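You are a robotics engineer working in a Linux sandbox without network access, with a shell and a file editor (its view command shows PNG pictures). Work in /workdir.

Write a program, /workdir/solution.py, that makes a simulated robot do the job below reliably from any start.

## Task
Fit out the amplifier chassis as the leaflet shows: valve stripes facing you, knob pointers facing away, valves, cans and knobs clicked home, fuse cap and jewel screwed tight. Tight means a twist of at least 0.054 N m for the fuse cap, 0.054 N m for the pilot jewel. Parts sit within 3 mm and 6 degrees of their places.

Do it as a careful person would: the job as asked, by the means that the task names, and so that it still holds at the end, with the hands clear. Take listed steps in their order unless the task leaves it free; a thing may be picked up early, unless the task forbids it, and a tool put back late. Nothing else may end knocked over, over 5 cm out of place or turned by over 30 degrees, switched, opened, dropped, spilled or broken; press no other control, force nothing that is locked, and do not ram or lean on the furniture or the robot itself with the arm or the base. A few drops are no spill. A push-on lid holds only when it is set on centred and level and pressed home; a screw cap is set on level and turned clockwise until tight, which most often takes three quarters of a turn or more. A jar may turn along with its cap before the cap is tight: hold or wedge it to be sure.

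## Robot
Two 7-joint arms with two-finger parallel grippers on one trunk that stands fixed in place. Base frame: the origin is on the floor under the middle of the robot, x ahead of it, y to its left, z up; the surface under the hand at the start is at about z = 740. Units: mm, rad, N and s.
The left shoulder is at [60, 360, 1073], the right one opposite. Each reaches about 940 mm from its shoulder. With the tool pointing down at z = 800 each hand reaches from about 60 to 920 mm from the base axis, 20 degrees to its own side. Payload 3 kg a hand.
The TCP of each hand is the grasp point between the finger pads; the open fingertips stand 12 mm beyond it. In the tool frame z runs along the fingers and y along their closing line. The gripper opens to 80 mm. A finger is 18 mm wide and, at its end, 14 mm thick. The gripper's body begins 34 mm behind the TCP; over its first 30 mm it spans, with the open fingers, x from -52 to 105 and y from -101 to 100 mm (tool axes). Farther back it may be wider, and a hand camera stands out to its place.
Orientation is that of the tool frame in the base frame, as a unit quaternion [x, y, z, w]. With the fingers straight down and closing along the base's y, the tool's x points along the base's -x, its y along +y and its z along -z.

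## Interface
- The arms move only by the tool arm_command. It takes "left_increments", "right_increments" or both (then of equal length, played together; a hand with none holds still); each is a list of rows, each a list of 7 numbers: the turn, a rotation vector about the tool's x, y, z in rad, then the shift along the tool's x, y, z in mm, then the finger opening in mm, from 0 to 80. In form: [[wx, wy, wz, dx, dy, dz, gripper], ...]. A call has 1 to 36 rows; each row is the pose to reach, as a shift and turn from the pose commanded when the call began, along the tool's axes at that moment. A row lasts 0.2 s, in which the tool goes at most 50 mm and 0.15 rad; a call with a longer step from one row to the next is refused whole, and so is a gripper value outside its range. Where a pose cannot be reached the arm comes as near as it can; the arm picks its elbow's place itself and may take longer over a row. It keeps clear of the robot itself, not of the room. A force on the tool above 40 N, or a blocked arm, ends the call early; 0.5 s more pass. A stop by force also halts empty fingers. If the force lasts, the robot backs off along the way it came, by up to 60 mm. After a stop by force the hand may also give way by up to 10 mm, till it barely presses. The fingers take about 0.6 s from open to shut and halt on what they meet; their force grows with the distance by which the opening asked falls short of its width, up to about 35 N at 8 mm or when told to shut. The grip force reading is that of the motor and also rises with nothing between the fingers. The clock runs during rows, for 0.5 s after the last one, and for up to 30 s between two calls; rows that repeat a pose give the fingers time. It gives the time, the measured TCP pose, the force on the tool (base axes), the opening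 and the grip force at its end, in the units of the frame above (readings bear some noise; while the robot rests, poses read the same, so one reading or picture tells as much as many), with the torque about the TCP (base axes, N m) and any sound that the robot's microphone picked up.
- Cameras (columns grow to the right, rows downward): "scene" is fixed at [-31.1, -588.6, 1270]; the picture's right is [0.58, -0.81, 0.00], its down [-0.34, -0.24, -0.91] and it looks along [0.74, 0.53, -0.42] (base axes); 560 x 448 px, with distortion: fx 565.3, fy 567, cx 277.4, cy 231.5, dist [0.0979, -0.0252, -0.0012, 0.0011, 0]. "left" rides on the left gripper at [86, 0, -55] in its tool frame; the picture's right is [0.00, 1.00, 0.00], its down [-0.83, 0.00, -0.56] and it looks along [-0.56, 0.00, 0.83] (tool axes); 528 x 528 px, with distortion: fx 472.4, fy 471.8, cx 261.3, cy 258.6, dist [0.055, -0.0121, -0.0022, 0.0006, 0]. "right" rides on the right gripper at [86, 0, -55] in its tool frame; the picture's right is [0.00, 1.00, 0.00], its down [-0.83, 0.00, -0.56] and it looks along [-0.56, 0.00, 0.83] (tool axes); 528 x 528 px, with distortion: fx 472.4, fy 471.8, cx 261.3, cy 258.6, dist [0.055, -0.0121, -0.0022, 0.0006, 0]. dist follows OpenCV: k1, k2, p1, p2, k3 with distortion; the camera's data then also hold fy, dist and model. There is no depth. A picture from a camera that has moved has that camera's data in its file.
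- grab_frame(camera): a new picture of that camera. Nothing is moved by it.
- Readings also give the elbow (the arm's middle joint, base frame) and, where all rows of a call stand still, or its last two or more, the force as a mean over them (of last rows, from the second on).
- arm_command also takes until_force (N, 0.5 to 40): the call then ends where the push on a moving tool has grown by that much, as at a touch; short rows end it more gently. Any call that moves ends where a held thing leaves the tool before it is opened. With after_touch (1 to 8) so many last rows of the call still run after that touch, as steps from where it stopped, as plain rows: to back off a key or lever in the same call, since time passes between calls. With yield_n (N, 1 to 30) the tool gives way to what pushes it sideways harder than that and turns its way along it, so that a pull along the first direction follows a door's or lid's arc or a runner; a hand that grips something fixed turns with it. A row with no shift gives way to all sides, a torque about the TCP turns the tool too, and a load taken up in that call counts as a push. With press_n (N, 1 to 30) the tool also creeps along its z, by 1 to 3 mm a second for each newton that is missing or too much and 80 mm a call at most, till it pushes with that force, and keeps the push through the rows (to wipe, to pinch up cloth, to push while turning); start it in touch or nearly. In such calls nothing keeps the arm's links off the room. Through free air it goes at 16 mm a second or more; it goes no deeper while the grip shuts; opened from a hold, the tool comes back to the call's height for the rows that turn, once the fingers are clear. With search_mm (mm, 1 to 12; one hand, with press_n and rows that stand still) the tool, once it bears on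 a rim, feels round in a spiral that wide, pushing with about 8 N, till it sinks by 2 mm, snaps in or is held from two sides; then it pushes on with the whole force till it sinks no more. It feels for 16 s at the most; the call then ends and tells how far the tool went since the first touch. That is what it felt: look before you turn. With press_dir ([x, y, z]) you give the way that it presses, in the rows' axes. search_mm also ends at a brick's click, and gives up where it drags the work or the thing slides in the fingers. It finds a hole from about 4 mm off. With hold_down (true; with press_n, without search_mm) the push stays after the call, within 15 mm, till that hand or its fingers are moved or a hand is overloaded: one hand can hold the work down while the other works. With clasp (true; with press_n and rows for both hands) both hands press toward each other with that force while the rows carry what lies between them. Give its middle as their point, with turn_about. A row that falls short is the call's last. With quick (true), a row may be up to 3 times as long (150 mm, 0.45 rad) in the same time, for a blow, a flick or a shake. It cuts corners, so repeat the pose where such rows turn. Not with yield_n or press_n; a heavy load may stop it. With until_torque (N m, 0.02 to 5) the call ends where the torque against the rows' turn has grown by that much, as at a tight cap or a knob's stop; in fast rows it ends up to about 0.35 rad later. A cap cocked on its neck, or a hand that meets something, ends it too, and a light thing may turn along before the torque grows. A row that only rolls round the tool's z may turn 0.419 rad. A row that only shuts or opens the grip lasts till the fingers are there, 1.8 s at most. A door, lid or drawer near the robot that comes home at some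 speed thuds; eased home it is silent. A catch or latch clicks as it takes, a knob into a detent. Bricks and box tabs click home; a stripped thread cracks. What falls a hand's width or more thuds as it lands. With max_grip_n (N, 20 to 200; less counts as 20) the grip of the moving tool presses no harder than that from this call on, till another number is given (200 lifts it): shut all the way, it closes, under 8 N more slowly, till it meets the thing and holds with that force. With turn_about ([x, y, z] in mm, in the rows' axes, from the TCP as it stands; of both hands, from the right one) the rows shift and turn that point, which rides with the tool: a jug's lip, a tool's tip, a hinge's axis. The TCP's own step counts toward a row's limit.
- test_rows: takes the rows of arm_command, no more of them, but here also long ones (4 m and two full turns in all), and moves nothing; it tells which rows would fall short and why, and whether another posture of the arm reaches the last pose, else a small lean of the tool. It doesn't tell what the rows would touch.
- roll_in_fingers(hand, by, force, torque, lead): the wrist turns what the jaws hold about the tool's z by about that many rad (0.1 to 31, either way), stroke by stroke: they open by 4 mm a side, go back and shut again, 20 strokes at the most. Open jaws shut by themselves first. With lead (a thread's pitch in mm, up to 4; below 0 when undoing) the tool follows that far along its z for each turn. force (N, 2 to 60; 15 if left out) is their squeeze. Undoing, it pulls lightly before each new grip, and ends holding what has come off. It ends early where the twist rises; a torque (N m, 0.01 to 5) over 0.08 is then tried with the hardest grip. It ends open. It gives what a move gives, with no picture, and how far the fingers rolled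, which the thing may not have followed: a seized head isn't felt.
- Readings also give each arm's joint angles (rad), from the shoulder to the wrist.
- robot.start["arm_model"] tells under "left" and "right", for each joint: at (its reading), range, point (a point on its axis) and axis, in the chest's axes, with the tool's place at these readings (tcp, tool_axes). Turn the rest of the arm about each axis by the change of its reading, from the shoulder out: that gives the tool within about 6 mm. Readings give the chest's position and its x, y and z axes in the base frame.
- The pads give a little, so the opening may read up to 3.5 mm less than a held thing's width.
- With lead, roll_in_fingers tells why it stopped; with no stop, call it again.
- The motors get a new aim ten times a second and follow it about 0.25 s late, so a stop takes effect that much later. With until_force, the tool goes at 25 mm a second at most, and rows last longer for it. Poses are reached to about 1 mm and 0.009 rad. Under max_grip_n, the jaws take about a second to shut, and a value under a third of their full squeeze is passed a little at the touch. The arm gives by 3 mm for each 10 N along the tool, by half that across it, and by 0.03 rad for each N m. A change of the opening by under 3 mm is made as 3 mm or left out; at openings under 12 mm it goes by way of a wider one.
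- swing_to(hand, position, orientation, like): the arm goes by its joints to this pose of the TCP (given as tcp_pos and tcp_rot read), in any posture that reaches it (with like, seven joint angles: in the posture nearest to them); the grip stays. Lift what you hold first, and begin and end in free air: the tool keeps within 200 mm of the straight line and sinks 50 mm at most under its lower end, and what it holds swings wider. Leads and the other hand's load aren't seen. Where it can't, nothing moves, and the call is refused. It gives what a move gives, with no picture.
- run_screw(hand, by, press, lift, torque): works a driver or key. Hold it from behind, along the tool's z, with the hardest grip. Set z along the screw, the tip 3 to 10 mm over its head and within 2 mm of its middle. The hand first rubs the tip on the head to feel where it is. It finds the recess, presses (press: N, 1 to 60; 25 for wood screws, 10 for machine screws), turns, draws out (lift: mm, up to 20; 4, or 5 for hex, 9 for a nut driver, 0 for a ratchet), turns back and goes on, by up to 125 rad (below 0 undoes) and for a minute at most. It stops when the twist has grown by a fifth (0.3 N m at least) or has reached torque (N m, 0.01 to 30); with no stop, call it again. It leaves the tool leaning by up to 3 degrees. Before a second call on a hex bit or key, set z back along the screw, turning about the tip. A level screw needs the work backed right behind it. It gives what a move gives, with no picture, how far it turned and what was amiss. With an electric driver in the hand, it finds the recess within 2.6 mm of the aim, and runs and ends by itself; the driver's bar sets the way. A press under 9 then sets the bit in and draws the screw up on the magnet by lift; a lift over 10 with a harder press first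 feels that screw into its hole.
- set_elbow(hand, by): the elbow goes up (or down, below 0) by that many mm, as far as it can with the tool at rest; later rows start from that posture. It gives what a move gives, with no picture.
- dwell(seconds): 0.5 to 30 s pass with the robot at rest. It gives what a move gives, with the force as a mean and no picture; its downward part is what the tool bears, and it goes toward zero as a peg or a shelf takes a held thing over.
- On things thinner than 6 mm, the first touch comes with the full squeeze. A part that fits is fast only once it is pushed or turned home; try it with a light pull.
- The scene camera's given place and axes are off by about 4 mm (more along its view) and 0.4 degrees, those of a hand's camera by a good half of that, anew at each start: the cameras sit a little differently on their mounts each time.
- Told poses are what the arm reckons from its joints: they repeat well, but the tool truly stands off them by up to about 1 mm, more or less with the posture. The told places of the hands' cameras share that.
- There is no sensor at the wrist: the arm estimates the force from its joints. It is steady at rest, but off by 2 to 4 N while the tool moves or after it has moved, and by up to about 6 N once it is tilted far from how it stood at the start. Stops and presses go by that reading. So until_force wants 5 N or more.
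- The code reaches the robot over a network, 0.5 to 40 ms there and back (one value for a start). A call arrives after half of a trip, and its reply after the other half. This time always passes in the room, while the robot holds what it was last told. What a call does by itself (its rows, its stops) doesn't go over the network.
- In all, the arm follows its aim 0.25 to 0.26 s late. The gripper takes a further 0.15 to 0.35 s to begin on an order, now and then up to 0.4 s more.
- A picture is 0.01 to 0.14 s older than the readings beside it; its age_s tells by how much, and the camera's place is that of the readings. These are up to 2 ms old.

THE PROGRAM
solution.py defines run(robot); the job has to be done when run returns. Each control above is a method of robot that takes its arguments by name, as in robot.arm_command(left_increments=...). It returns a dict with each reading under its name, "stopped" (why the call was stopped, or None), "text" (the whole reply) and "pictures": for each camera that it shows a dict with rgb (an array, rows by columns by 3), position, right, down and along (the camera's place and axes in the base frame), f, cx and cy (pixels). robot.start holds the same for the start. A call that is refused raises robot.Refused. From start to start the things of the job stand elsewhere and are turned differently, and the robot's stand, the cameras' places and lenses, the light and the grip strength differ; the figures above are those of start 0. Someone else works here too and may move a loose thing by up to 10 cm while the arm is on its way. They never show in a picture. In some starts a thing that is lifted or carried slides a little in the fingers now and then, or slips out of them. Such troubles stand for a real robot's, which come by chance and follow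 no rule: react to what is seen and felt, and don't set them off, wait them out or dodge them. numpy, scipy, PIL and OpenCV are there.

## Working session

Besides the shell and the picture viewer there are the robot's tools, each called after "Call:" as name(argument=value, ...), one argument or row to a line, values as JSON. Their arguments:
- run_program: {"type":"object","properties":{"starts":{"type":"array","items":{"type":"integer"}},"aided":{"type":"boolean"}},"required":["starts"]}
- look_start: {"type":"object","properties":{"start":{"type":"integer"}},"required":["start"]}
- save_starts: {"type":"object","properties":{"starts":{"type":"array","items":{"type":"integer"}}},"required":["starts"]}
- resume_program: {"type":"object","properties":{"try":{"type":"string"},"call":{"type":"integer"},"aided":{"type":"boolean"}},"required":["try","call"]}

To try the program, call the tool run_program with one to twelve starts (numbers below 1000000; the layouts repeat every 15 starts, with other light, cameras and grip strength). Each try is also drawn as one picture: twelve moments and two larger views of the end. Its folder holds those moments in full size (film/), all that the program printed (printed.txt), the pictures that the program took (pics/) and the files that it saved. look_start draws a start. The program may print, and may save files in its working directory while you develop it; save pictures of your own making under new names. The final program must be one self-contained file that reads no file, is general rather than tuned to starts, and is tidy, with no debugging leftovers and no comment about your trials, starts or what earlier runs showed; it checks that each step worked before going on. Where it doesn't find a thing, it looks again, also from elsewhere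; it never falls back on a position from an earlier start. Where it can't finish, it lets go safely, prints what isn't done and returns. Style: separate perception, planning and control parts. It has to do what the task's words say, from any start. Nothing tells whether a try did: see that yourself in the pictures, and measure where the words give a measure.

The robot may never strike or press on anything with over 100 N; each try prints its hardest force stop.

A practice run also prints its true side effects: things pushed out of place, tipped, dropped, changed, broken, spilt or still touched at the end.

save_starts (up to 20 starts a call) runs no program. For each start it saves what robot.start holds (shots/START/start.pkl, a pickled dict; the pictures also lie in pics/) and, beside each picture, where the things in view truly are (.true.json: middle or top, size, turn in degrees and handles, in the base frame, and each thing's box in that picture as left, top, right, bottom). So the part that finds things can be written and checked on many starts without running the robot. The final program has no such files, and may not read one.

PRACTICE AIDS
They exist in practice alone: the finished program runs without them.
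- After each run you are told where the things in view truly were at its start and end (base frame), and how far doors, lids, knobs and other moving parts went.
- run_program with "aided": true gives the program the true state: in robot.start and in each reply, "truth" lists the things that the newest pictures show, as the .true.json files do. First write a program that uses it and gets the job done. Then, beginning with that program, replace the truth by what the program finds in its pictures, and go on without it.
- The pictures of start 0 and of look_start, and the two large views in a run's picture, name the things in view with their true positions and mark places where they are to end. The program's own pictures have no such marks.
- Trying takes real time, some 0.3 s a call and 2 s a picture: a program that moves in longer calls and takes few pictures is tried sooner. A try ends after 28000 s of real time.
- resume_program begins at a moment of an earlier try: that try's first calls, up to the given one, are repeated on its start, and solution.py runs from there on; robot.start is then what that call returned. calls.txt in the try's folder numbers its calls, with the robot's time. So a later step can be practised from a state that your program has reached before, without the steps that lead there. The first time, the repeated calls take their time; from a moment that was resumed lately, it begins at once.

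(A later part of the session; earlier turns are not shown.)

Call:
run_program(
  starts=[147,152,153,154,155,157,159,160,165,166],
)

```text
start 147: the program ran to its end; ended at 1618 s after 884 calls; force stops 0; side effects: none; picture: runs/021_start147/film.png
truly, at the start (base frame, mm): amplifier chassis middle [698.0, -25.0, 811.0], turned -90.0 degrees; mains fuse middle [731.0, -270.0, 768.0], turned -90.0 degrees; power valve middle [806.0, 342.0, 768.0], turned -65.0 degrees; power valve middle [873.0, 302.0, 768.0], turned 51.0 degrees; power valve middle [764.0, 276.0, 768.0], turned -69.0 degrees; power valve middle [814.0, 230.0, 807.0], turned -96.0 degrees; preamp valve middle [672.0, 270.0, 768.0], turned 87.0 degrees; preamp valve middle [742.0, 230.0, 793.0], turned -78.0 degrees; rectifier valve middle [529.0, 79.0, 767.0], turned 114.0 degrees; screening can middle [788.0, -296.0, 772.0], turned 133.0 degrees; screening can middle [885.0, -426.0, 768.0], turned -90.0 degrees; pointer knob middle [501.0, -257.0, 751.0], turned -92.0 degrees; pointer knob middle [547.0, -123.0, 761.0], turned -159.0 degrees; pointer knob middle [534.0, -344.0, 761.0], turned -118.0 degrees; pointer knob middle [570.0, -385.0, 761.0], turned 7.0 degrees; fuse cap middle [535.0, -83.0, 764.0], turned 83.0 degrees
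truly, at the end (base frame, mm): amplifier chassis middle [698.0, -25.0, 811.0], turned -90.0 degrees; power valve middle [763.0, -52.0, 858.0], turned -90.0 degrees; power valve middle [762.0, 3.0, 858.0], turned -90.0 degrees; power valve middle [763.0, -109.0, 858.0], turned -90.0 degrees; power valve middle [763.0, 59.0, 858.0], turned -90.0 degrees; rectifier valve middle [691.0, -81.0, 850.0], turned -90.0 degrees; screening can middle [690.0, 115.0, 847.0], turned -160.0 degrees; screening can middle [690.0, 35.0, 847.0], turned -162.0 degrees; pointer knob middle [628.0, -44.0, 815.0], turned -88.0 degrees; pointer knob middle [628.0, 14.0, 815.0], turned -91.0 degrees; pointer knob middle [628.0, 130.0, 815.0], turned -89.0 degrees; pointer knob middle [628.0, 72.0, 815.0], turned -90.0 degrees; fuse cap middle [690.0, -175.0, 828.0], turned 2.0 degrees; pilot jewel middle [628.0, -175.0, 818.0], turned -128.0 degrees
All parts are fitted.

start 152: the program ran to its end; ended at 2010 s after 1103 calls; force stops 1, the hardest at 40 N; side effects: none; picture: runs/021_start152/film.png
truly, at the start (base frame, mm): amplifier chassis middle [598.0, 75.0, 811.0], turned -90.0 degrees; mains fuse middle [631.0, -170.0, 768.0], turned -90.0 degrees; power valve middle [464.0, 99.0, 768.0], turned -32.0 degrees; power valve middle [603.0, 395.0, 768.0], turned 163.0 degrees; power valve middle [709.0, 363.0, 768.0], turned -81.0 degrees; power valve middle [707.0, 292.0, 768.0], turned -112.0 degrees; preamp valve middle [438.0, 301.0, 768.0], turned -11.0 degrees; preamp valve middle [783.0, 335.0, 768.0], turned -6.0 degrees; rectifier valve middle [458.0, 415.0, 768.0], turned 19.0 degrees; screening can middle [749.0, -179.0, 772.0], turned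 38.0 degrees; screening can middle [583.0, -321.0, 768.0], turned -64.0 degrees; pointer knob middle [409.0, -46.0, 751.0], turned -95.0 degrees; pointer knob middle [510.0, -207.0, 761.0], turned -146.0 degrees; pointer knob middle [550.0, -264.0, 761.0], turned -169.0 degrees; pointer knob middle [491.0, -272.0, 761.0], turned -159.0 degrees; fuse cap middle [652.0, -316.0, 752.0], turned 179.0 degrees
truly, at the end (base frame, mm): amplifier chassis middle [598.0, 75.0, 811.0], turned -90.0 degrees; power valve middle [662.0, 47.0, 858.0], turned -90.0 degrees; rectifier valve middle [590.0, 19.0, 850.0], turned -90.0 degrees; screening can middle [590.0, 215.0, 847.0], turned -159.0 degrees; screening can middle [590.0, 135.0, 847.0], turned -160.0 degrees; pointer knob middle [528.0, 56.0, 815.0], turned -90.0 degrees; pointer knob middle [528.0, 172.0, 815.0], turned -89.0 degrees; pointer knob middle [528.0, 114.0, 815.0], turned -91.0 degrees; fuse cap middle [590.0, -75.0, 828.0], turned -86.0 degrees; pilot jewel middle [528.0, -75.0, 818.0], turned -27.0 degrees; mailer left front ear middle [466.0, -550.0, 741.0], turned to -0.0 degrees (shut 90.0, open 0.0); plectrum tin middle [478.0, -380.0, 748.0], turned -84.0 degrees
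truly, parts that move: mailer left front ear turns from 90 (shut) to 0 (open) degrees: -0 at the start, -0 to -0 on the way, -0 at the end
power valve at (62, -28): the power valve left the right hand
power valve at (62, -84): the power valve cannot be made out in the left hand
power valve at (62, -84): the power valve cannot be made out in the left hand
preamp valve at (-10, 140): the preamp valve at (-10, 140) did not click
fuse cap at (-10, -150): the fuse cap left the right hand
pointer knob at (-72, 39): the pointer knob left the left hand
All parts are fitted.

start 153: the program ran to its end; ended at 1697 s after 953 calls; force stops 0; side effects: none; picture: runs/021_start153/film.png
truly, at the start (base frame, mm): amplifier chassis middle [548.0, 125.0, 811.0], turned -90.0 degrees; mains fuse middle [581.0, -120.0, 768.0], turned -90.0 degrees; power valve middle [552.0, 474.0, 768.0], turned -175.0 degrees; power valve middle [405.0, 305.0, 768.0], turned 28.0 degrees; power valve middle [677.0, 453.0, 768.0], turned 41.0 degrees; power valve middle [664.0, 380.0, 807.0], turned -96.0 degrees; preamp valve middle [435.0, 492.0, 768.0], turned -55.0 degrees; preamp valve middle [750.0, 404.0, 767.0], turned -96.0 degrees; rectifier valve middle [650.0, 524.0, 756.0], turned 89.0 degrees; screening can middle [754.0, -143.0, 772.0], turned 109.0 degrees; screening can middle [382.0, -133.0, 772.0], turned 5.0 degrees; pointer knob middle [665.0, -241.0, 761.0], turned -15.0 degrees; pointer knob middle [422.0, -240.0, 761.0], turned -31.0 degrees; pointer knob middle [519.0, -161.0, 761.0], turned 147.0 degrees; fuse cap middle [559.0, -238.0, 764.0], turned -156.0 degrees; pilot jewel middle [509.0, -101.0, 762.0], turned 133.0 degrees
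truly, at the end (base frame, mm): amplifier chassis middle [548.0, 125.0, 811.0], turned -90.0 degrees; power valve middle [613.0, 41.0, 858.0], turned -90.0 degrees; power valve middle [612.0, 153.0, 858.0], turned -90.0 degrees; power valve middle [612.0, 209.0, 858.0], turned -90.0 degrees; power valve middle [612.0, 97.0, 858.0], turned -90.0 degrees; preamp valve middle [540.0, 265.0, 844.0], turned -90.0 degrees; preamp valve middle [540.0, 185.0, 844.0], turned -90.0 degrees; rectifier valve middle [540.0, 69.0, 850.0], turned -90.0 degrees; screening can middle [540.0, 185.0, 847.0], turned -164.0 degrees; screening can middle [540.0, 265.0, 847.0], turned 29.0 degrees; pointer knob middle [478.0, 280.0, 815.0], turned -92.0 degrees; pointer knob middle [478.0, 222.0, 815.0], turned -90.0 degrees; pointer knob middle [478.0, 164.0, 815.0], turned -90.0 degrees; pointer knob middle [478.0, 106.0, 815.0], turned -87.0 degrees; fuse cap middle [540.0, -25.0, 828.0], turned -161.0 degrees; pilot jewel middle [478.0, -25.0, 818.0], turned -87.0 degrees
truly, parts that move: mailer left front ear turns from 90 (shut) to 0 (open) degrees: -0 at the start, -0 to -0 on the way, -0 at the end; mailer left outer wall turns from 90 (shut) to 0 (open) degrees: 0 at the start, 0 to 0 on the way, 0 at the end; mailer left inner wall turns from 90 (shut) to 0 (open) degrees: 0 at the start, 0 to 0 on the way, 0 at the end
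power valve at (62, -84): the power valve cannot be made out in the right hand
preamp valve at (-10, 140): the preamp valve at (-10, 140) did not click
preamp valve at (-10, 60): the preamp valve cannot be made out in the left hand
All parts are fitted.

start 154: the program ran to its end; ended at 2913 s after 1341 calls; force stops 0; side effects: none; picture: runs/021_start154/film.png
truly, at the start (base frame, mm): amplifier chassis middle [610.0, 36.0, 811.0], turned -92.0 degrees; mains fuse middle [634.0, -210.0, 768.0], turned -92.0 degrees; power valve middle [744.0, 353.0, 768.0], turned -46.0 degrees; power valve middle [404.0, 311.0, 756.0], turned -140.0 degrees; power valve middle [528.0, 539.0, 756.0], turned 80.0 degrees; power valve middle [789.0, 300.0, 768.0], turned 139.0 degrees; preamp valve middle [430.0, 219.0, 762.0], turned 79.0 degrees; preamp valve middle [663.0, 290.0, 793.0], turned -80.0 degrees; rectifier valve middle [441.0, 252.0, 766.0], turned 112.0 degrees; screening can middle [746.0, -233.0, 772.0], turned 116.0 degrees; screening can middle [708.0, -391.0, 761.0], turned -105.0 degrees; pointer knob middle [441.0, -299.0, 761.0], turned -18.0 degrees; pointer knob middle [650.0, -382.0, 751.0], turned -7.0 degrees; pointer knob middle [569.0, -311.0, 761.0], turned 151.0 degrees; pointer knob middle [462.0, -201.0, 761.0], turned 90.0 degrees; fuse cap middle [472.0, -69.0, 764.0], turned 78.0 degrees
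truly, at the end (base frame, mm): amplifier chassis middle [610.0, 36.0, 811.0], turned -92.0 degrees; mains fuse middle [634.0, -210.0, 768.0], turned -92.0 degrees; power valve middle [677.0, 118.0, 858.0], turned -92.0 degrees; power valve middle [675.0, 62.0, 858.0], turned -92.0 degrees; power valve middle [527.0, 628.0, 756.0], turned 45.0 degrees; power valve middle [674.0, 6.0, 858.0], turned -92.0 degrees; preamp valve middle [430.0, 219.0, 762.0], turned 73.0 degrees; preamp valve middle [663.0, 290.0, 793.0], turned -80.0 degrees; rectifier valve middle [442.0, 252.0, 766.0], turned 107.0 degrees; screening can middle [746.0, -233.0, 772.0], turned 116.0 degrees; screening can middle [708.0, -391.0, 761.0], turned -105.0 degrees; pointer knob middle [441.0, -299.0, 761.0], turned -18.0 degrees; pointer knob middle [650.0, -382.0, 751.0], turned -7.0 degrees; pointer knob middle [569.0, -311.0, 761.0], turned 151.0 degrees; pointer knob middle [462.0, -201.0, 761.0], turned 90.0 degrees; fuse cap middle [472.0, -69.0, 764.0], turned 78.0 degrees
power valve at (62, -84): the power valve has been moved
power valve at (62, -84): the power valve is not where it was
Not done: power valve at (62, -84), rectifier valve at (-10, -56), preamp valve at (-10, 140), preamp valve at (-10, 60), screening can at (-10, 140), screening can at (-10, 60), mains fuse at (-10, -150), pilot jewel at (-72, -150), fuse cap at (-10, -150), pointer knob at (-72, 155), pointer knob at (-72, 97), pointer knob at (-72, 39), pointer knob at (-72, -19)

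start 155: the program ran to its end; ended at 1781 s after 957 calls; force stops 0; side effects: none; picture: runs/021_start155/film.png
truly, at the start (base frame, mm): amplifier chassis middle [548.0, 125.0, 811.0], turned -90.0 degrees; mains fuse middle [581.0, -120.0, 768.0], turned -90.0 degrees; power valve middle [402.0, 450.0, 768.0], turned -36.0 degrees; power valve middle [625.0, 489.0, 768.0], turned 179.0 degrees; power valve middle [536.0, 568.0, 756.0], turned -10.0 degrees; power valve middle [744.0, 406.0, 768.0], turned 64.0 degrees; preamp valve middle [471.0, 501.0, 767.0], turned -177.0 degrees; preamp valve middle [592.0, 380.0, 793.0], turned -78.0 degrees; rectifier valve middle [401.0, 336.0, 768.0], turned 123.0 degrees; screening can middle [751.0, -150.0, 772.0], turned 136.0 degrees; screening can middle [410.0, -52.0, 772.0], turned -132.0 degrees; pointer knob middle [410.0, -270.0, 749.0], turned -126.0 degrees; pointer knob middle [510.0, -159.0, 761.0], turned -107.0 degrees; pointer knob middle [726.0, -228.0, 761.0], turned 4.0 degrees; pointer knob middle [362.0, -193.0, 749.0], turned -107.0 degrees; fuse cap middle [521.0, -237.0, 764.0], turned 66.0 degrees
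truly, at the end (base frame, mm): amplifier chassis middle [549.0, 125.0, 811.0], turned -90.0 degrees; power valve middle [613.0, 41.0, 858.0], turned -90.0 degrees; power valve middle [613.0, 153.0, 858.0], turned -90.0 degrees; power valve middle [613.0, 97.0, 858.0], turned -90.0 degrees; power valve middle [613.0, 209.0, 858.0], turned -90.0 degrees; rectifier valve middle [541.0, 69.0, 850.0], turned -90.0 degrees; screening can middle [541.0, 265.0, 847.0], turned 166.0 degrees; screening can middle [541.0, 185.0, 847.0], turned -34.0 degrees; pointer knob middle [479.0, 106.0, 815.0], turned -90.0 degrees; pointer knob middle [479.0, 164.0, 815.0], turned -90.0 degrees; pointer knob middle [479.0, 280.0, 815.0], turned -89.0 degrees; pointer knob middle [479.0, 222.0, 815.0], turned -92.0 degrees; fuse cap middle [541.0, -25.0, 828.0], turned -59.0 degrees; pilot jewel middle [479.0, -25.0, 818.0], turned -135.0 degrees; mailer left front ear middle [416.0, -500.0, 741.0], turned to -0.0 degrees (shut 90.0, open 0.0); mailer left outer wall middle [513.0, -495.0, 741.0], turned to 0.0 degrees (shut 90.0, open 0.0)
truly, parts that move: mailer left front ear turns from 90 (shut) to 0 (open) degrees: -0 at the start, -0 to -0 on the way, -0 at the end; mailer left outer wall turns from 90 (shut) to 0 (open) degrees: 0 at the start, 0 to 0 on the way, 0 at the end
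screening can at (-10, 60): the screening can cannot be made out in the left hand
mains fuse at (-10, -150): the left arm has no way to go
mains fuse at (-10, -150): the left arm has no way to go
All parts are fitted.

start 157: the program ran to its end; ended at 2881 s after 1348 calls; force stops 0; side effects: none; picture: runs/021_start157/film.png
truly, at the start (base frame, mm): amplifier chassis middle [598.0, 75.0, 811.0], turned -90.0 degrees; mains fuse middle [631.0, -170.0, 768.0], turned -90.0 degrees; power valve middle [464.0, 117.0, 768.0], turned -33.0 degrees; power valve middle [449.0, 260.0, 768.0], turned -57.0 degrees; power valve middle [706.0, 401.0, 768.0], turned 137.0 degrees; power valve middle [751.0, 329.0, 768.0], turned 153.0 degrees; preamp valve middle [599.0, 521.0, 756.0], turned -114.0 degrees; preamp valve middle [677.0, 301.0, 768.0], turned 73.0 degrees; rectifier valve middle [532.0, 350.0, 768.0], turned 173.0 degrees; screening can middle [794.0, -200.0, 772.0], turned 35.0 degrees; screening can middle [555.0, -183.0, 772.0], turned -39.0 degrees; pointer knob middle [620.0, -257.0, 761.0], turned -88.0 degrees; pointer knob middle [733.0, -318.0, 754.0], turned -133.0 degrees; pointer knob middle [451.0, -155.0, 761.0], turned 23.0 degrees; pointer knob middle [675.0, -225.0, 761.0], turned -65.0 degrees; fuse cap middle [548.0, -288.0, 764.0], turned 11.0 degrees
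truly, at the end (base frame, mm): amplifier chassis middle [598.0, 75.0, 811.0], turned -90.0 degrees; power valve middle [662.0, -8.0, 858.0], turned -90.0 degrees; power valve middle [662.0, 103.0, 858.0], turned -90.0 degrees; power valve middle [662.0, 159.0, 858.0], turned -90.0 degrees; power valve middle [662.0, 47.0, 858.0], turned -90.0 degrees; preamp valve middle [590.0, 215.0, 844.0], turned -90.0 degrees; preamp valve middle [616.0, 141.0, 847.0], turned -79.0 degrees; rectifier valve middle [590.0, 19.0, 850.0], turned -90.0 degrees; screening can middle [794.0, -200.0, 772.0], turned 35.0 degrees; screening can middle [555.0, -183.0, 772.0], turned -39.0 degrees; pointer knob middle [620.0, -257.0, 761.0], turned -88.0 degrees; pointer knob middle [733.0, -318.0, 754.0], turned -133.0 degrees; pointer knob middle [451.0, -155.0, 761.0], turned 23.0 degrees; pointer knob middle [675.0, -225.0, 761.0], turned -65.0 degrees; fuse cap middle [548.0, -288.0, 764.0], turned 11.0 degrees; pilot jewel middle [443.0, -283.0, 762.0], turned 51.0 degrees
power valve at (62, 28): the power valve cannot be made out in the right hand
power valve at (62, -28): the power valve is not where it was
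rectifier valve at (-10, -56): the rectifier valve cannot be made out in the left hand
preamp valve at (-10, 60): the preamp valve cannot be made out in the left hand
preamp valve at (-10, 60): the preamp valve left the right hand
preamp valve at (-10, 60): the preamp valve is not where it was
preamp valve at (-10, 60): the preamp valve is not where it was
preamp valve at (-10, 60): the preamp valve is not where it was
preamp valve at (-10, 60): the preamp valve is not where it was
preamp valve at (-10, 60): the preamp valve is not where it was
preamp valve at (-10, 60): the preamp valve is not where it was
preamp valve at (-10, 60): the preamp valve is not where it was
preamp valve at (-10, 60): the preamp valve is not where it was
preamp valve at (-10, 60): the preamp valve is not where it was
preamp valve at (-10, 60): the preamp valve is not where it was
preamp valve at (-10, 60): the preamp valve is not where it was
preamp valve at (-10, 60): the preamp valve is not where it was
preamp valve at (-10, 60): the preamp valve is not where it was
preamp valve at (-10, 60): the preamp valve is not where it was
preamp valve at (-10, 60): the preamp valve is not where it was
preamp valve at (-10, 60): the preamp valve is not where it was
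preamp valve at (-10, 60): the preamp valve is not where it was
preamp valve at (-10, 60): the preamp valve is not where it was
preamp valve at (-10, 60): the preamp valve is not where it was
Not done: preamp valve at (-10, 60), screening can at (-10, 140), screening can at (-10, 60), mains fuse at (-10, -150), pilot jewel at (-72, -150), fuse cap at (-10, -150), pointer knob at (-72, 155), pointer knob at (-72, 97), pointer knob at (-72, 39), pointer knob at (-72, -19)

start 159: the program ran to its end; ended at 1805 s after 1032 calls; force stops 0; side effects: none; picture: runs/021_start159/film.png
truly, at the start (base frame, mm): amplifier chassis middle [548.0, 175.0, 811.0], turned -90.0 degrees; mains fuse middle [581.0, -70.0, 768.0], turned -90.0 degrees; power valve middle [406.0, 251.0, 768.0], turned -32.0 degrees; power valve middle [391.0, 380.0, 768.0], turned -105.0 degrees; power valve middle [605.0, 593.0, 756.0], turned 64.0 degrees; power valve middle [714.0, 429.0, 768.0], turned -137.0 degrees; preamp valve middle [704.0, 581.0, 756.0], turned -75.0 degrees; preamp valve middle [633.0, 413.0, 767.0], turned 4.0 degrees; rectifier valve middle [515.0, 463.0, 768.0], turned -91.0 degrees; screening can middle [724.0, -116.0, 772.0], turned -67.0 degrees; screening can middle [405.0, -6.0, 772.0], turned 107.0 degrees; pointer knob middle [365.0, -142.0, 754.0], turned -16.0 degrees; pointer knob middle [364.0, 74.0, 749.0], turned 68.0 degrees; pointer knob middle [528.0, -191.0, 761.0], turned -51.0 degrees; pointer knob middle [610.0, -219.0, 749.0], turned 31.0 degrees; fuse cap middle [545.0, -101.0, 764.0], turned 21.0 degrees
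truly, at the end (base frame, mm): amplifier chassis middle [548.0, 175.0, 811.0], turned -90.0 degrees; power valve middle [612.0, 147.0, 858.0], turned -90.0 degrees; power valve middle [612.0, 259.0, 858.0], turned -90.0 degrees; power valve middle [612.0, 203.0, 858.0], turned -90.0 degrees; power valve middle [612.0, 91.0, 858.0], turned -90.0 degrees; preamp valve middle [541.0, 235.0, 845.0], turned -90.0 degrees; preamp valve middle [540.0, 315.0, 845.0], turned -90.0 degrees; rectifier valve middle [541.0, 119.0, 850.0], turned -90.0 degrees; screening can middle [540.0, 235.0, 847.0], turned 15.0 degrees; screening can middle [540.0, 315.0, 847.0], turned -160.0 degrees; pointer knob middle [478.0, 214.0, 815.0], turned -91.0 degrees; pointer knob middle [478.0, 156.0, 815.0], turned -89.0 degrees; pointer knob middle [478.0, 330.0, 815.0], turned -91.0 degrees; pointer knob middle [478.0, 272.0, 815.0], turned -89.0 degrees; fuse cap middle [540.0, 25.0, 828.0], turned 165.0 degrees; pilot jewel middle [478.0, 25.0, 818.0], turned 32.0 degrees
power valve at (62, -28): the power valve cannot be made out in the right hand
preamp valve at (-10, 140): the preamp valve at (-10, 140) did not click
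preamp valve at (-10, 60): the preamp valve at (-10, 60) did not click
pointer knob at (-72, 39): the pointer knob has slid in the fingers
All parts are fitted.

start 160: the program ran to its end; ended at 1611 s after 898 calls; force stops 0; side effects: none; picture: runs/021_start160/film.png
truly, at the start (base frame, mm): amplifier chassis middle [549.0, 138.0, 811.0], turned -91.0 degrees; mains fuse middle [580.0, -107.0, 768.0], turned -91.0 degrees; power valve middle [708.0, 444.0, 768.0], turned 2.0 degrees; power valve middle [394.0, 349.0, 768.0], turned 92.0 degrees; power valve middle [520.0, 357.0, 768.0], turned -82.0 degrees; power valve middle [743.0, 389.0, 768.0], turned 163.0 degrees; preamp valve middle [492.0, 439.0, 768.0], turned 76.0 degrees; preamp valve middle [596.0, 393.0, 793.0], turned -79.0 degrees; rectifier valve middle [421.0, 613.0, 756.0], turned -106.0 degrees; screening can middle [685.0, -132.0, 772.0], turned -162.0 degrees; screening can middle [412.0, -238.0, 772.0], turned -94.0 degrees; pointer knob middle [515.0, -161.0, 761.0], turned -105.0 degrees; pointer knob middle [389.0, 136.0, 761.0], turned 110.0 degrees; pointer knob middle [414.0, 186.0, 761.0], turned 10.0 degrees; pointer knob middle [403.0, 4.0, 761.0], turned 97.0 degrees; fuse cap middle [466.0, -161.0, 764.0], turned 83.0 degrees
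truly, at the end (base frame, mm): amplifier chassis middle [549.0, 138.0, 811.0], turned -91.0 degrees; power valve middle [614.0, 166.0, 858.0], turned -91.0 degrees; power valve middle [614.0, 222.0, 858.0], turned -91.0 degrees; power valve middle [612.0, 54.0, 858.0], turned -91.0 degrees; power valve middle [613.0, 110.0, 858.0], turned -91.0 degrees; preamp valve middle [542.0, 199.0, 844.0], turned -91.0 degrees; preamp valve middle [543.0, 278.0, 845.0], turned -91.0 degrees; rectifier valve middle [541.0, 83.0, 850.0], turned -91.0 degrees; screening can middle [542.0, 199.0, 847.0], turned 159.0 degrees; screening can middle [543.0, 279.0, 847.0], turned -146.0 degrees; pointer knob middle [481.0, 294.0, 815.0], turned -94.0 degrees; pointer knob middle [479.0, 120.0, 815.0], turned -91.0 degrees; pointer knob middle [480.0, 178.0, 815.0], turned -86.0 degrees; pointer knob middle [480.0, 236.0, 815.0], turned -91.0 degrees; fuse cap middle [539.0, -11.0, 828.0], turned 137.0 degrees; pilot jewel middle [477.0, -11.0, 818.0], turned 100.0 degrees
truly, parts that move: mailer left front ear turns from 90 (shut) to 0 (open) degrees: -0 at the start, -0 to -0 on the way, -0 at the end; mailer left outer wall turns from 90 (shut) to 0 (open) degrees: 0 at the start, 0 to 0 on the way, 0 at the end
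power valve at (62, 84): the power valve cannot be made out in the right hand
power valve at (62, -84): the power valve cannot be got at
All parts are fitted.

start 165: the program ran to its end; ended at 1803 s after 1015 calls; force stops 0; side effects: none; picture: runs/021_start165/film.png
truly, at the start (base frame, mm): amplifier chassis middle [648.0, 25.0, 811.0], turned -90.0 degrees; mains fuse middle [681.0, -220.0, 768.0], turned -90.0 degrees; power valve middle [694.0, 439.0, 756.0], turned 82.0 degrees; power valve middle [802.0, 375.0, 768.0], turned 30.0 degrees; power valve middle [499.0, 173.0, 768.0], turned -144.0 degrees; power valve middle [764.0, 280.0, 807.0], turned -96.0 degrees; preamp valve middle [487.0, 116.0, 768.0], turned 78.0 degrees; preamp valve middle [837.0, 275.0, 767.0], turned -66.0 degrees; rectifier valve middle [673.0, 310.0, 769.0], turned -58.0 degrees; screening can middle [786.0, -259.0, 772.0], turned 56.0 degrees; screening can middle [772.0, -370.0, 769.0], turned -90.0 degrees; pointer knob middle [482.0, -277.0, 761.0], turned 154.0 degrees; pointer knob middle [616.0, -246.0, 761.0], turned 145.0 degrees; pointer knob middle [465.0, -117.0, 751.0], turned 86.0 degrees; pointer knob middle [653.0, -319.0, 761.0], turned 179.0 degrees; fuse cap middle [646.0, -196.0, 764.0], turned 97.0 degrees
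truly, at the end (base frame, mm): amplifier chassis middle [648.0, 25.0, 811.0], turned -90.0 degrees; power valve middle [712.0, -3.0, 858.0], turned -90.0 degrees; power valve middle [712.0, 53.0, 858.0], turned -90.0 degrees; power valve middle [713.0, 109.0, 858.0], turned -90.0 degrees; power valve middle [713.0, -59.0, 858.0], turned -90.0 degrees; rectifier valve middle [641.0, -31.0, 850.0], turned -90.0 degrees; screening can middle [640.0, 85.0, 847.0], turned -165.0 degrees; screening can middle [640.0, 165.0, 847.0], turned -151.0 degrees; pointer knob middle [578.0, 180.0, 815.0], turned -93.0 degrees; pointer knob middle [578.0, 122.0, 815.0], turned -90.0 degrees; pointer knob middle [578.0, 64.0, 815.0], turned -88.0 degrees; pointer knob middle [578.0, 6.0, 815.0], turned -90.0 degrees; fuse cap middle [640.0, -125.0, 828.0], turned 63.0 degrees; pilot jewel middle [578.0, -125.0, 818.0], turned -21.0 degrees
preamp valve at (-10, 140): the preamp valve at (-10, 140) did not click
preamp valve at (-10, 60): the preamp valve is not where it was
pointer knob at (-72, 97): the pointer knob has been moved
pointer knob at (-72, -19): the pointer knob is not where it was
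All parts are fitted.

start 166: the program ran to its end; ended at 1860 s after 1001 calls; force stops 0; side effects: none; picture: runs/021_start166/film.png
truly, at the start (base frame, mm): amplifier chassis middle [502.0, -21.0, 811.0], turned -91.0 degrees; mains fuse middle [531.0, -266.0, 768.0], turned -91.0 degrees; power valve middle [359.0, 15.0, 768.0], turned 180.0 degrees; power valve middle [384.0, 181.0, 768.0], turned 3.0 degrees; power valve middle [627.0, 269.0, 768.0], turned 65.0 degrees; power valve middle [622.0, 233.0, 807.0], turned -98.0 degrees; preamp valve middle [731.0, 296.0, 768.0], turned 30.0 degrees; preamp valve middle [550.0, 234.0, 793.0], turned -79.0 degrees; rectifier valve middle [604.0, 377.0, 756.0], turned 88.0 degrees; screening can middle [590.0, -279.0, 772.0], turned -100.0 degrees; screening can middle [337.0, -287.0, 772.0], turned 19.0 degrees; pointer knob middle [575.0, -373.0, 761.0], turned -10.0 degrees; pointer knob middle [355.0, -361.0, 761.0], turned 106.0 degrees; pointer knob middle [332.0, -412.0, 749.0], turned -91.0 degrees; pointer knob middle [702.0, -372.0, 761.0], turned 157.0 degrees; fuse cap middle [473.0, -284.0, 764.0], turned -1.0 degrees
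truly, at the end (base frame, mm): amplifier chassis middle [502.0, -20.0, 811.0], turned -91.0 degrees; power valve middle [565.0, -106.0, 858.0], turned -91.0 degrees; power valve middle [568.0, 62.0, 858.0], turned -91.0 degrees; power valve middle [566.0, -49.0, 858.0], turned -91.0 degrees; power valve middle [567.0, 7.0, 858.0], turned -91.0 degrees; rectifier valve middle [493.0, -76.0, 850.0], turned -91.0 degrees; screening can middle [495.0, 40.0, 847.0], turned -174.0 degrees; screening can middle [496.0, 120.0, 847.0], turned 159.0 degrees; pointer knob middle [432.0, -38.0, 815.0], turned -89.0 degrees; pointer knob middle [434.0, 78.0, 815.0], turned -89.0 degrees; pointer knob middle [433.0, 20.0, 815.0], turned -88.0 degrees; pointer knob middle [435.0, 136.0, 815.0], turned -90.0 degrees; fuse cap middle [492.0, -170.0, 828.0], turned -60.0 degrees; pilot jewel middle [430.0, -169.0, 818.0], turned 158.0 degrees; plectrum tin middle [378.0, -480.0, 748.0], turned -84.0 degrees; tuner box middle [483.0, -478.0, 749.0], turned -3.0 degrees
preamp valve at (-10, 140): the preamp valve at (-10, 140) did not click
preamp valve at (-10, 140): the preamp valve at (-10, 140) did not click
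The pilot jewel at (-72, -150) could not be felt to be tight.
All parts are fitted.
```

View /workdir/runs/021_start157/film.png

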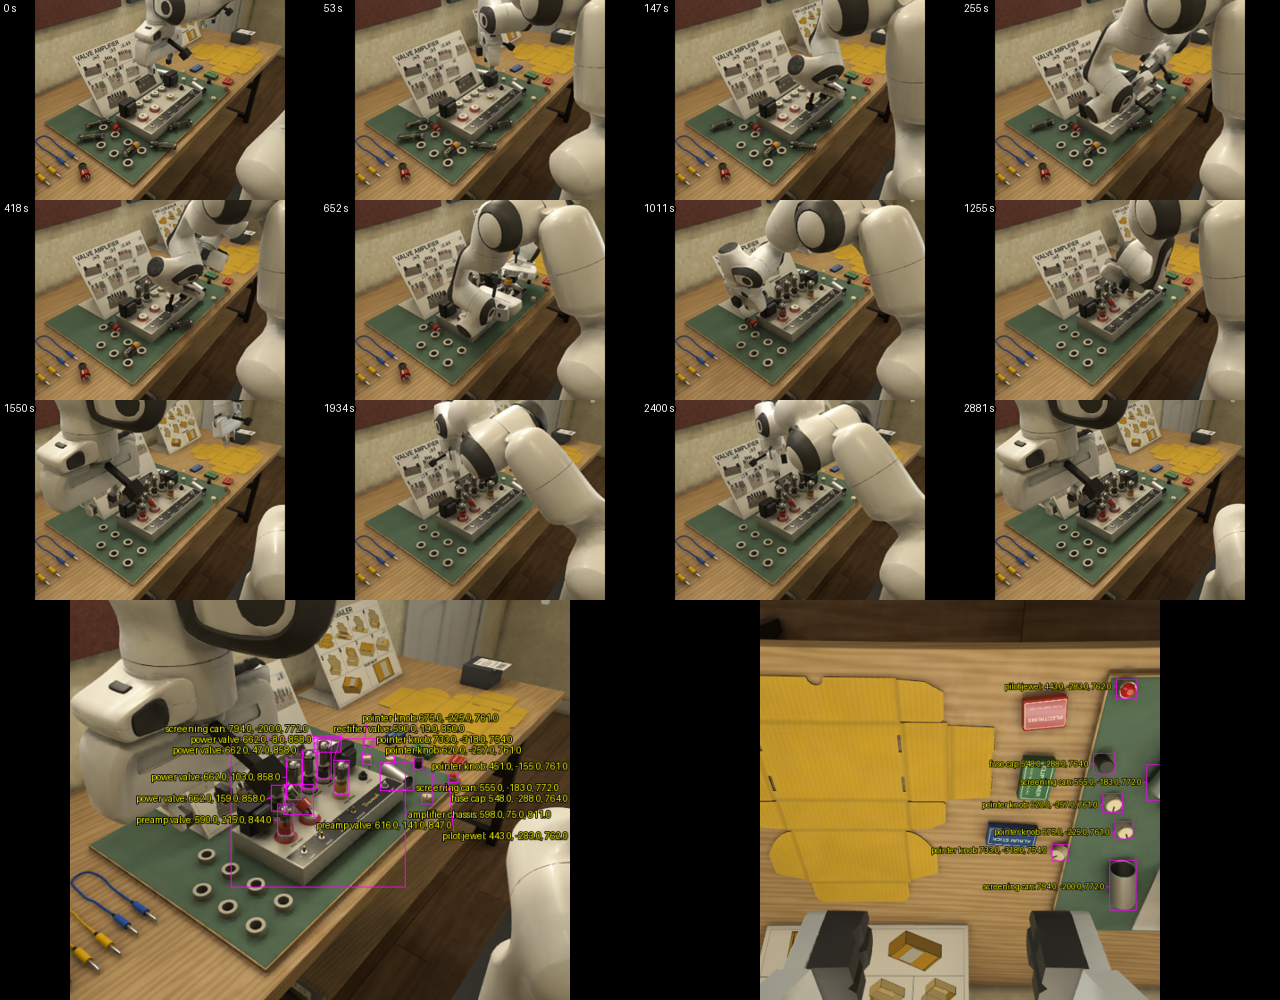

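View /workdir/runs/021_start154/film.png

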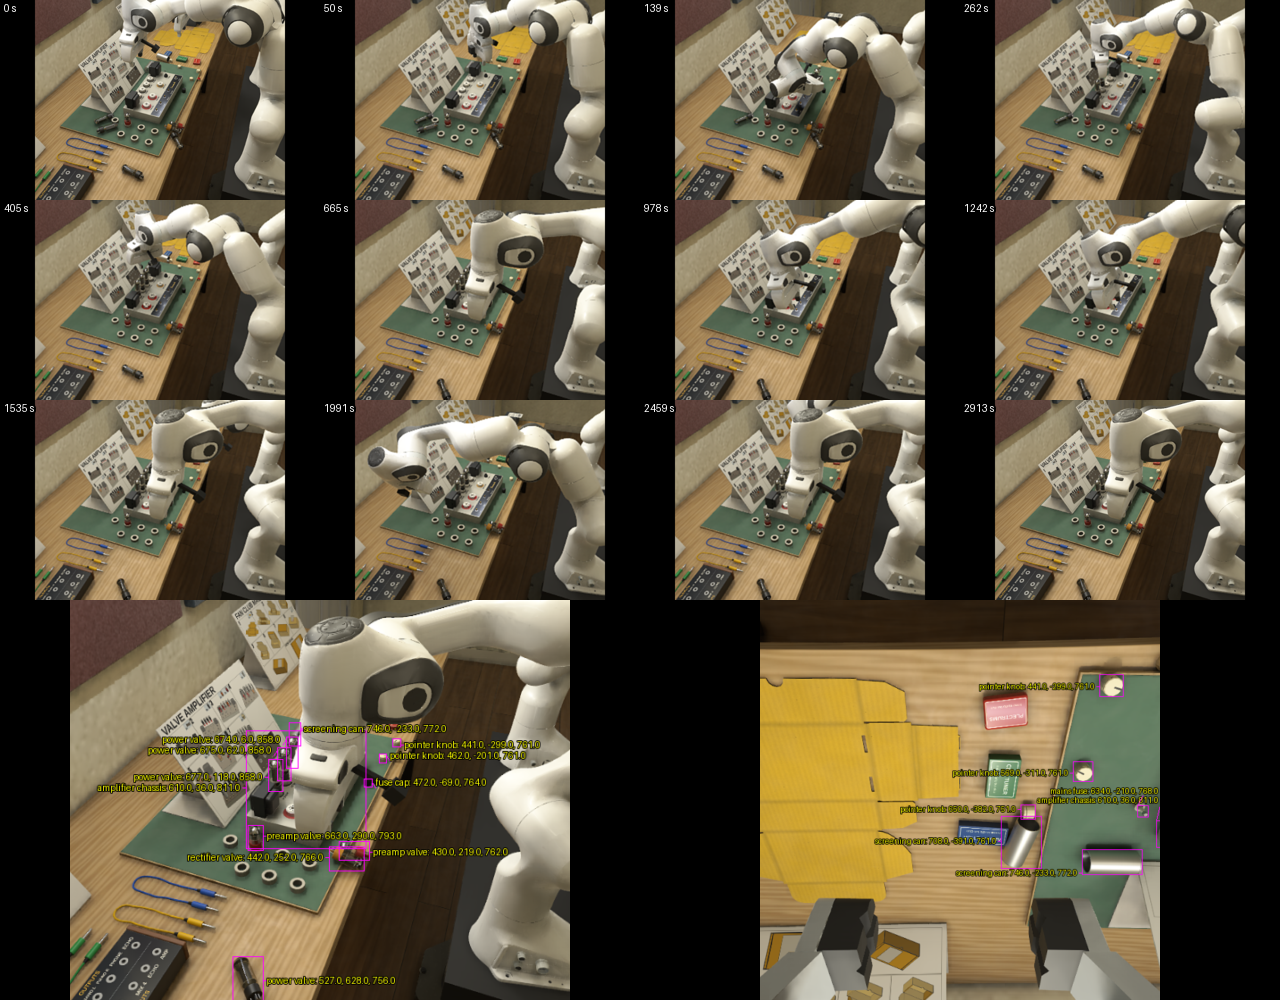

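```bash
cd /workdir/runs/021_start166; ls; ls pics | wc -l; head -5 calls.txt; grep -n "roll_in" calls.txt | cut -c1-300; cat ../../dev/debug.py; cat ../../dev/rv.py
```

```text
calls.txt
film
film.png
pics
printed.txt
solution.py
368
1 3.8 s arm_command
2 5.2 s set_elbow
3 8.2 s arm_command
4 8.2 s grab_frame
5 11.3 s arm_command
644:644 1141.2 s roll_in_fingers
650:650 1161.1 s roll_in_fingers
656:656 1182.3 s roll_in_fingers
662:662 1203.3 s roll_in_fingers
668:668 1224.5 s roll_in_fingers
674:674 1238.6 s roll_in_fingers
680:680 1258.4 s roll_in_fingers
686:686 1272.5 s roll_in_fingers
692:692 1293.1 s roll_in_fingers
698:698 1313.1 s roll_in_fingers
704:704 1333.2 s roll_in_fingers
710:710 1354.3 s roll_in_fingers
835:835 1537.1 s roll_in_fingers

# ---------------------------------------------------------------- development only
import builtins as _b, pickle as _pk, time as _time, traceback as _tb
np.set_printoptions(precision=1,suppress=True,linewidth=200)
_logf=None
def print(*a,**k):
    global _logf
    if _logf is None: _logf=open('log.txt','w')
    _b.print('[%d %.0f]'%(_Rec.n,_Rec.clock),*a,**k,file=_logf,flush=True)
class _Rec:
    n=0; clock=0; truth=None
    def __init__(s,r):
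        s._r=r; s.start=r.start; s.Refused=r.Refused; s.f=open('rec.pkl','wb'); s._put('start',{},r.start)
    def _put(s,name,kw,r):
        d={k:v for k,v in r.items() if k!='pictures'}
        d['pictures']={c:{k:v for k,v in p.items() if k!='rgb'} for c,p in (r.get('pictures') or {}).items()}
        _pk.dump((name,kw,d),s.f); s.f.flush()
        if r.get('truth'): _Rec.truth=r['truth']
        _Rec.clock=r.get('clock',_Rec.clock)
    def __getattr__(s,name):
        def call(**kw):
            try: r=getattr(s._r,name)(**kw)
            except s._r.Refused as e:
                print('REFUSED',name,e); _pk.dump((name,kw,{'refused':str(e)}),s.f); raise
            _Rec.n+=1; s._put(name,kw,r)
            ex=[l for l in r['text'].split('\n') if l and not l.startswith(('left_','right_','chest','clock','left joints','right joints','taken','every row','stops so far')) and 'changed by as much' not in l]
            if ex: print('   >>',name,[e[:160] for e in ex])
            return r
        return call
def GRIP(grip):
    g=inverse(grip); a=-axis(g); pitch=angle_between(a,Z); cam=g[:3,0]
    return 's%.0f p%.0f r%.0f'%(apply(g,Z*3)[2],pitch*np.sign(-g[2,0]+1e-6),np.degrees(np.arctan2(-g[0,1],g[1,1]))%360-180)
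def TRUTH(bench,part):
    a=bench.arms[0] if not bench.arms[1].part else bench.arms[1]
    mine='%s %s ax %s mk %s%.0f'%(part.kind.name.split()[0],part.middle,np.round(axis(part.pose),2).tolist(),'' if part.marked else '?',heading(part.pose))
    T=[t for t in (_Rec.truth or []) if t['name']==part.kind.name]
    if not T: print('   mine',mine); return
    t=min(T,key=lambda t:length(apply(a.base,np.array(t['centre'],float))-part.middle))
    print('   mine',mine,'| err',part.middle-apply(a.base,np.array(t['centre'],float)),'true yaw',t['yaw'],'tilt',t['tilt'],'my tilt %.0f'%angle_between(axis(part.pose),Z))
def SHOW(bench):
    for a in bench.arms: print(a.side,'chassis',origin(inverse(a.base)),'mount',origin(a.mount))
    print('loose',[(p.kind.name.split()[0][:4]+p.kind.name.split()[-1][0],*p.middle[:2].astype(int).tolist()) for p in bench.scene.loose])
def GIVE_UP(job,seat): print('GAVE UP',seat); _b.print('GAVE UP',seat)
LIMIT=2800; ONLY=None
def OVERTIME(): return _Rec.clock>LIMIT
def SKIP(seat): return ONLY is not None and SEATS.index(seat) not in ONLY
_view=Bench.view
def _logged_view(self,arm):
    v=_view(self,arm)
    _pk.dump(('view',{},dict(refused=1,side=arm.side,tool=v.tool,mount=v.mount,base=arm.base,opening=arm.opening,mat_tone=arm.mat_tone,other=(self.other(arm).pose,self.other(arm).opening),n=_Rec.n,
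        held=[(a.side,a.part.kind.name,a.part.grip,a.pose) for a in self.arms if a.part],loose=[(p.kind.name,p.pose) for p in self.scene.loose] if self.scene else [],
        fitted=[SEATS.index(s) for s in self.scene.fitted] if self.scene else [])),arm.robot.f)
    return v
Bench.view=_logged_view
_run=run
def run(robot):
    t=_time.time()
    try: _run(_Rec(robot))
    except Exception:
        print(_tb.format_exc()); _b.print(_tb.format_exc()[-600:])
    import resource; print('real %.0f cpu %.0f peak MB %d'%(_time.time()-t,_time.process_time(),resource.getrusage(resource.RUSAGE_SELF).ru_maxrss//1024))
from ds import *
import json,functools
class Shot:
    def __init__(s,d,meta,pic,truth): s.__dict__.update(meta); s.dir=d; s.pic=pic; s.truth=truth or []
    def view(s):
        p=dict(s.pic); p['rgb']=cv2.imread(s.file)[:,:,::-1].copy()
        hands=[f.at(s.tool) for f in fingers(s.opening)]+hand_solids(*s.other)
        return View(p,s.tool,s.mount,hands,CHASSIS,s.mat_tone)
    def true(s,name,near):
        T=[t for t in s.truth if t['name']==name]
        if not T: return None
        t=dict(min(T,key=lambda t:length(apply(s.base,np.array(t['centre'],float))-near))); t['c']=apply(s.base,np.array(t['centre'],float))
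        C=[c for c in s.truth if c['name']=='amplifier chassis']
        if C: t['cc']=apply(turn(Z,heading(s.base)),np.array(t['centre'])-C[0]['centre'])+[-2,0,6]
        return t
@functools.cache
def run_shots(d):
    d=d if d.startswith('/') else '/workdir/runs/'+d; out={}; last=None
    files=[f for f in sorted(glob.glob(d+'/pics/*.png'),key=lambda f:int(os.path.basename(f).split('_')[0])) if not os.path.basename(f).startswith('000_')]
    for name,kw,r in records(d):
        if name=='grab_frame': last=r
        if name=='view': out[r['n']]=Shot(d,r,last['pictures'][r['side']],last.get('truth')); out[r['n']].file=files[len(out)-1]; assert r['side'] in out[r['n']].file
    return out
def draw(v,kind,pose,size=528,col=(0,255,0),mark=True):
    im=(255*(np.clip(v.rgb,0,255)/255)**0.75).astype(np.uint8).copy()
    if pose is not None:
        P=apply(pose,contour(kind,apply(inverse(pose),v.eye))[0])
        for u in v.project(P)[v.shows(P)]: cv2.circle(im,(int(u[0]+.5),int(u[1]+.5)),1,col,-1)
        if mark:
            u=v.project(apply(pose,np.array([17,0,12.]) if kind.family=='valve' else np.array([13,0,18.]))); cv2.circle(im,(int(u[0]),int(u[1])),4,(255,0,255),1)
    return cv2.resize(im,(size,size),interpolation=cv2.INTER_AREA)
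def label(im,t): cv2.putText(im,str(t),(4,14),0,0.45,(255,255,0),1); return im
if __name__=='__main__':
    import sys
    size=int(sys.argv[1]); cols=int(sys.argv[2]); ims=[]
    for a in sys.argv[3:]:
        if 'start' in a: S=run_shots(a); continue
        s=S[int(a)]; v=s.view(); k=p=None
        if s.held: k=KN[s.held[0][1]]; p=s.held[0][3]@s.held[0][2]
        ims.append(label(draw(v,k,p,size),f'{a} {s.side}'))
    save('/workdir/tmp/m.png',tile(ims,cols))
```

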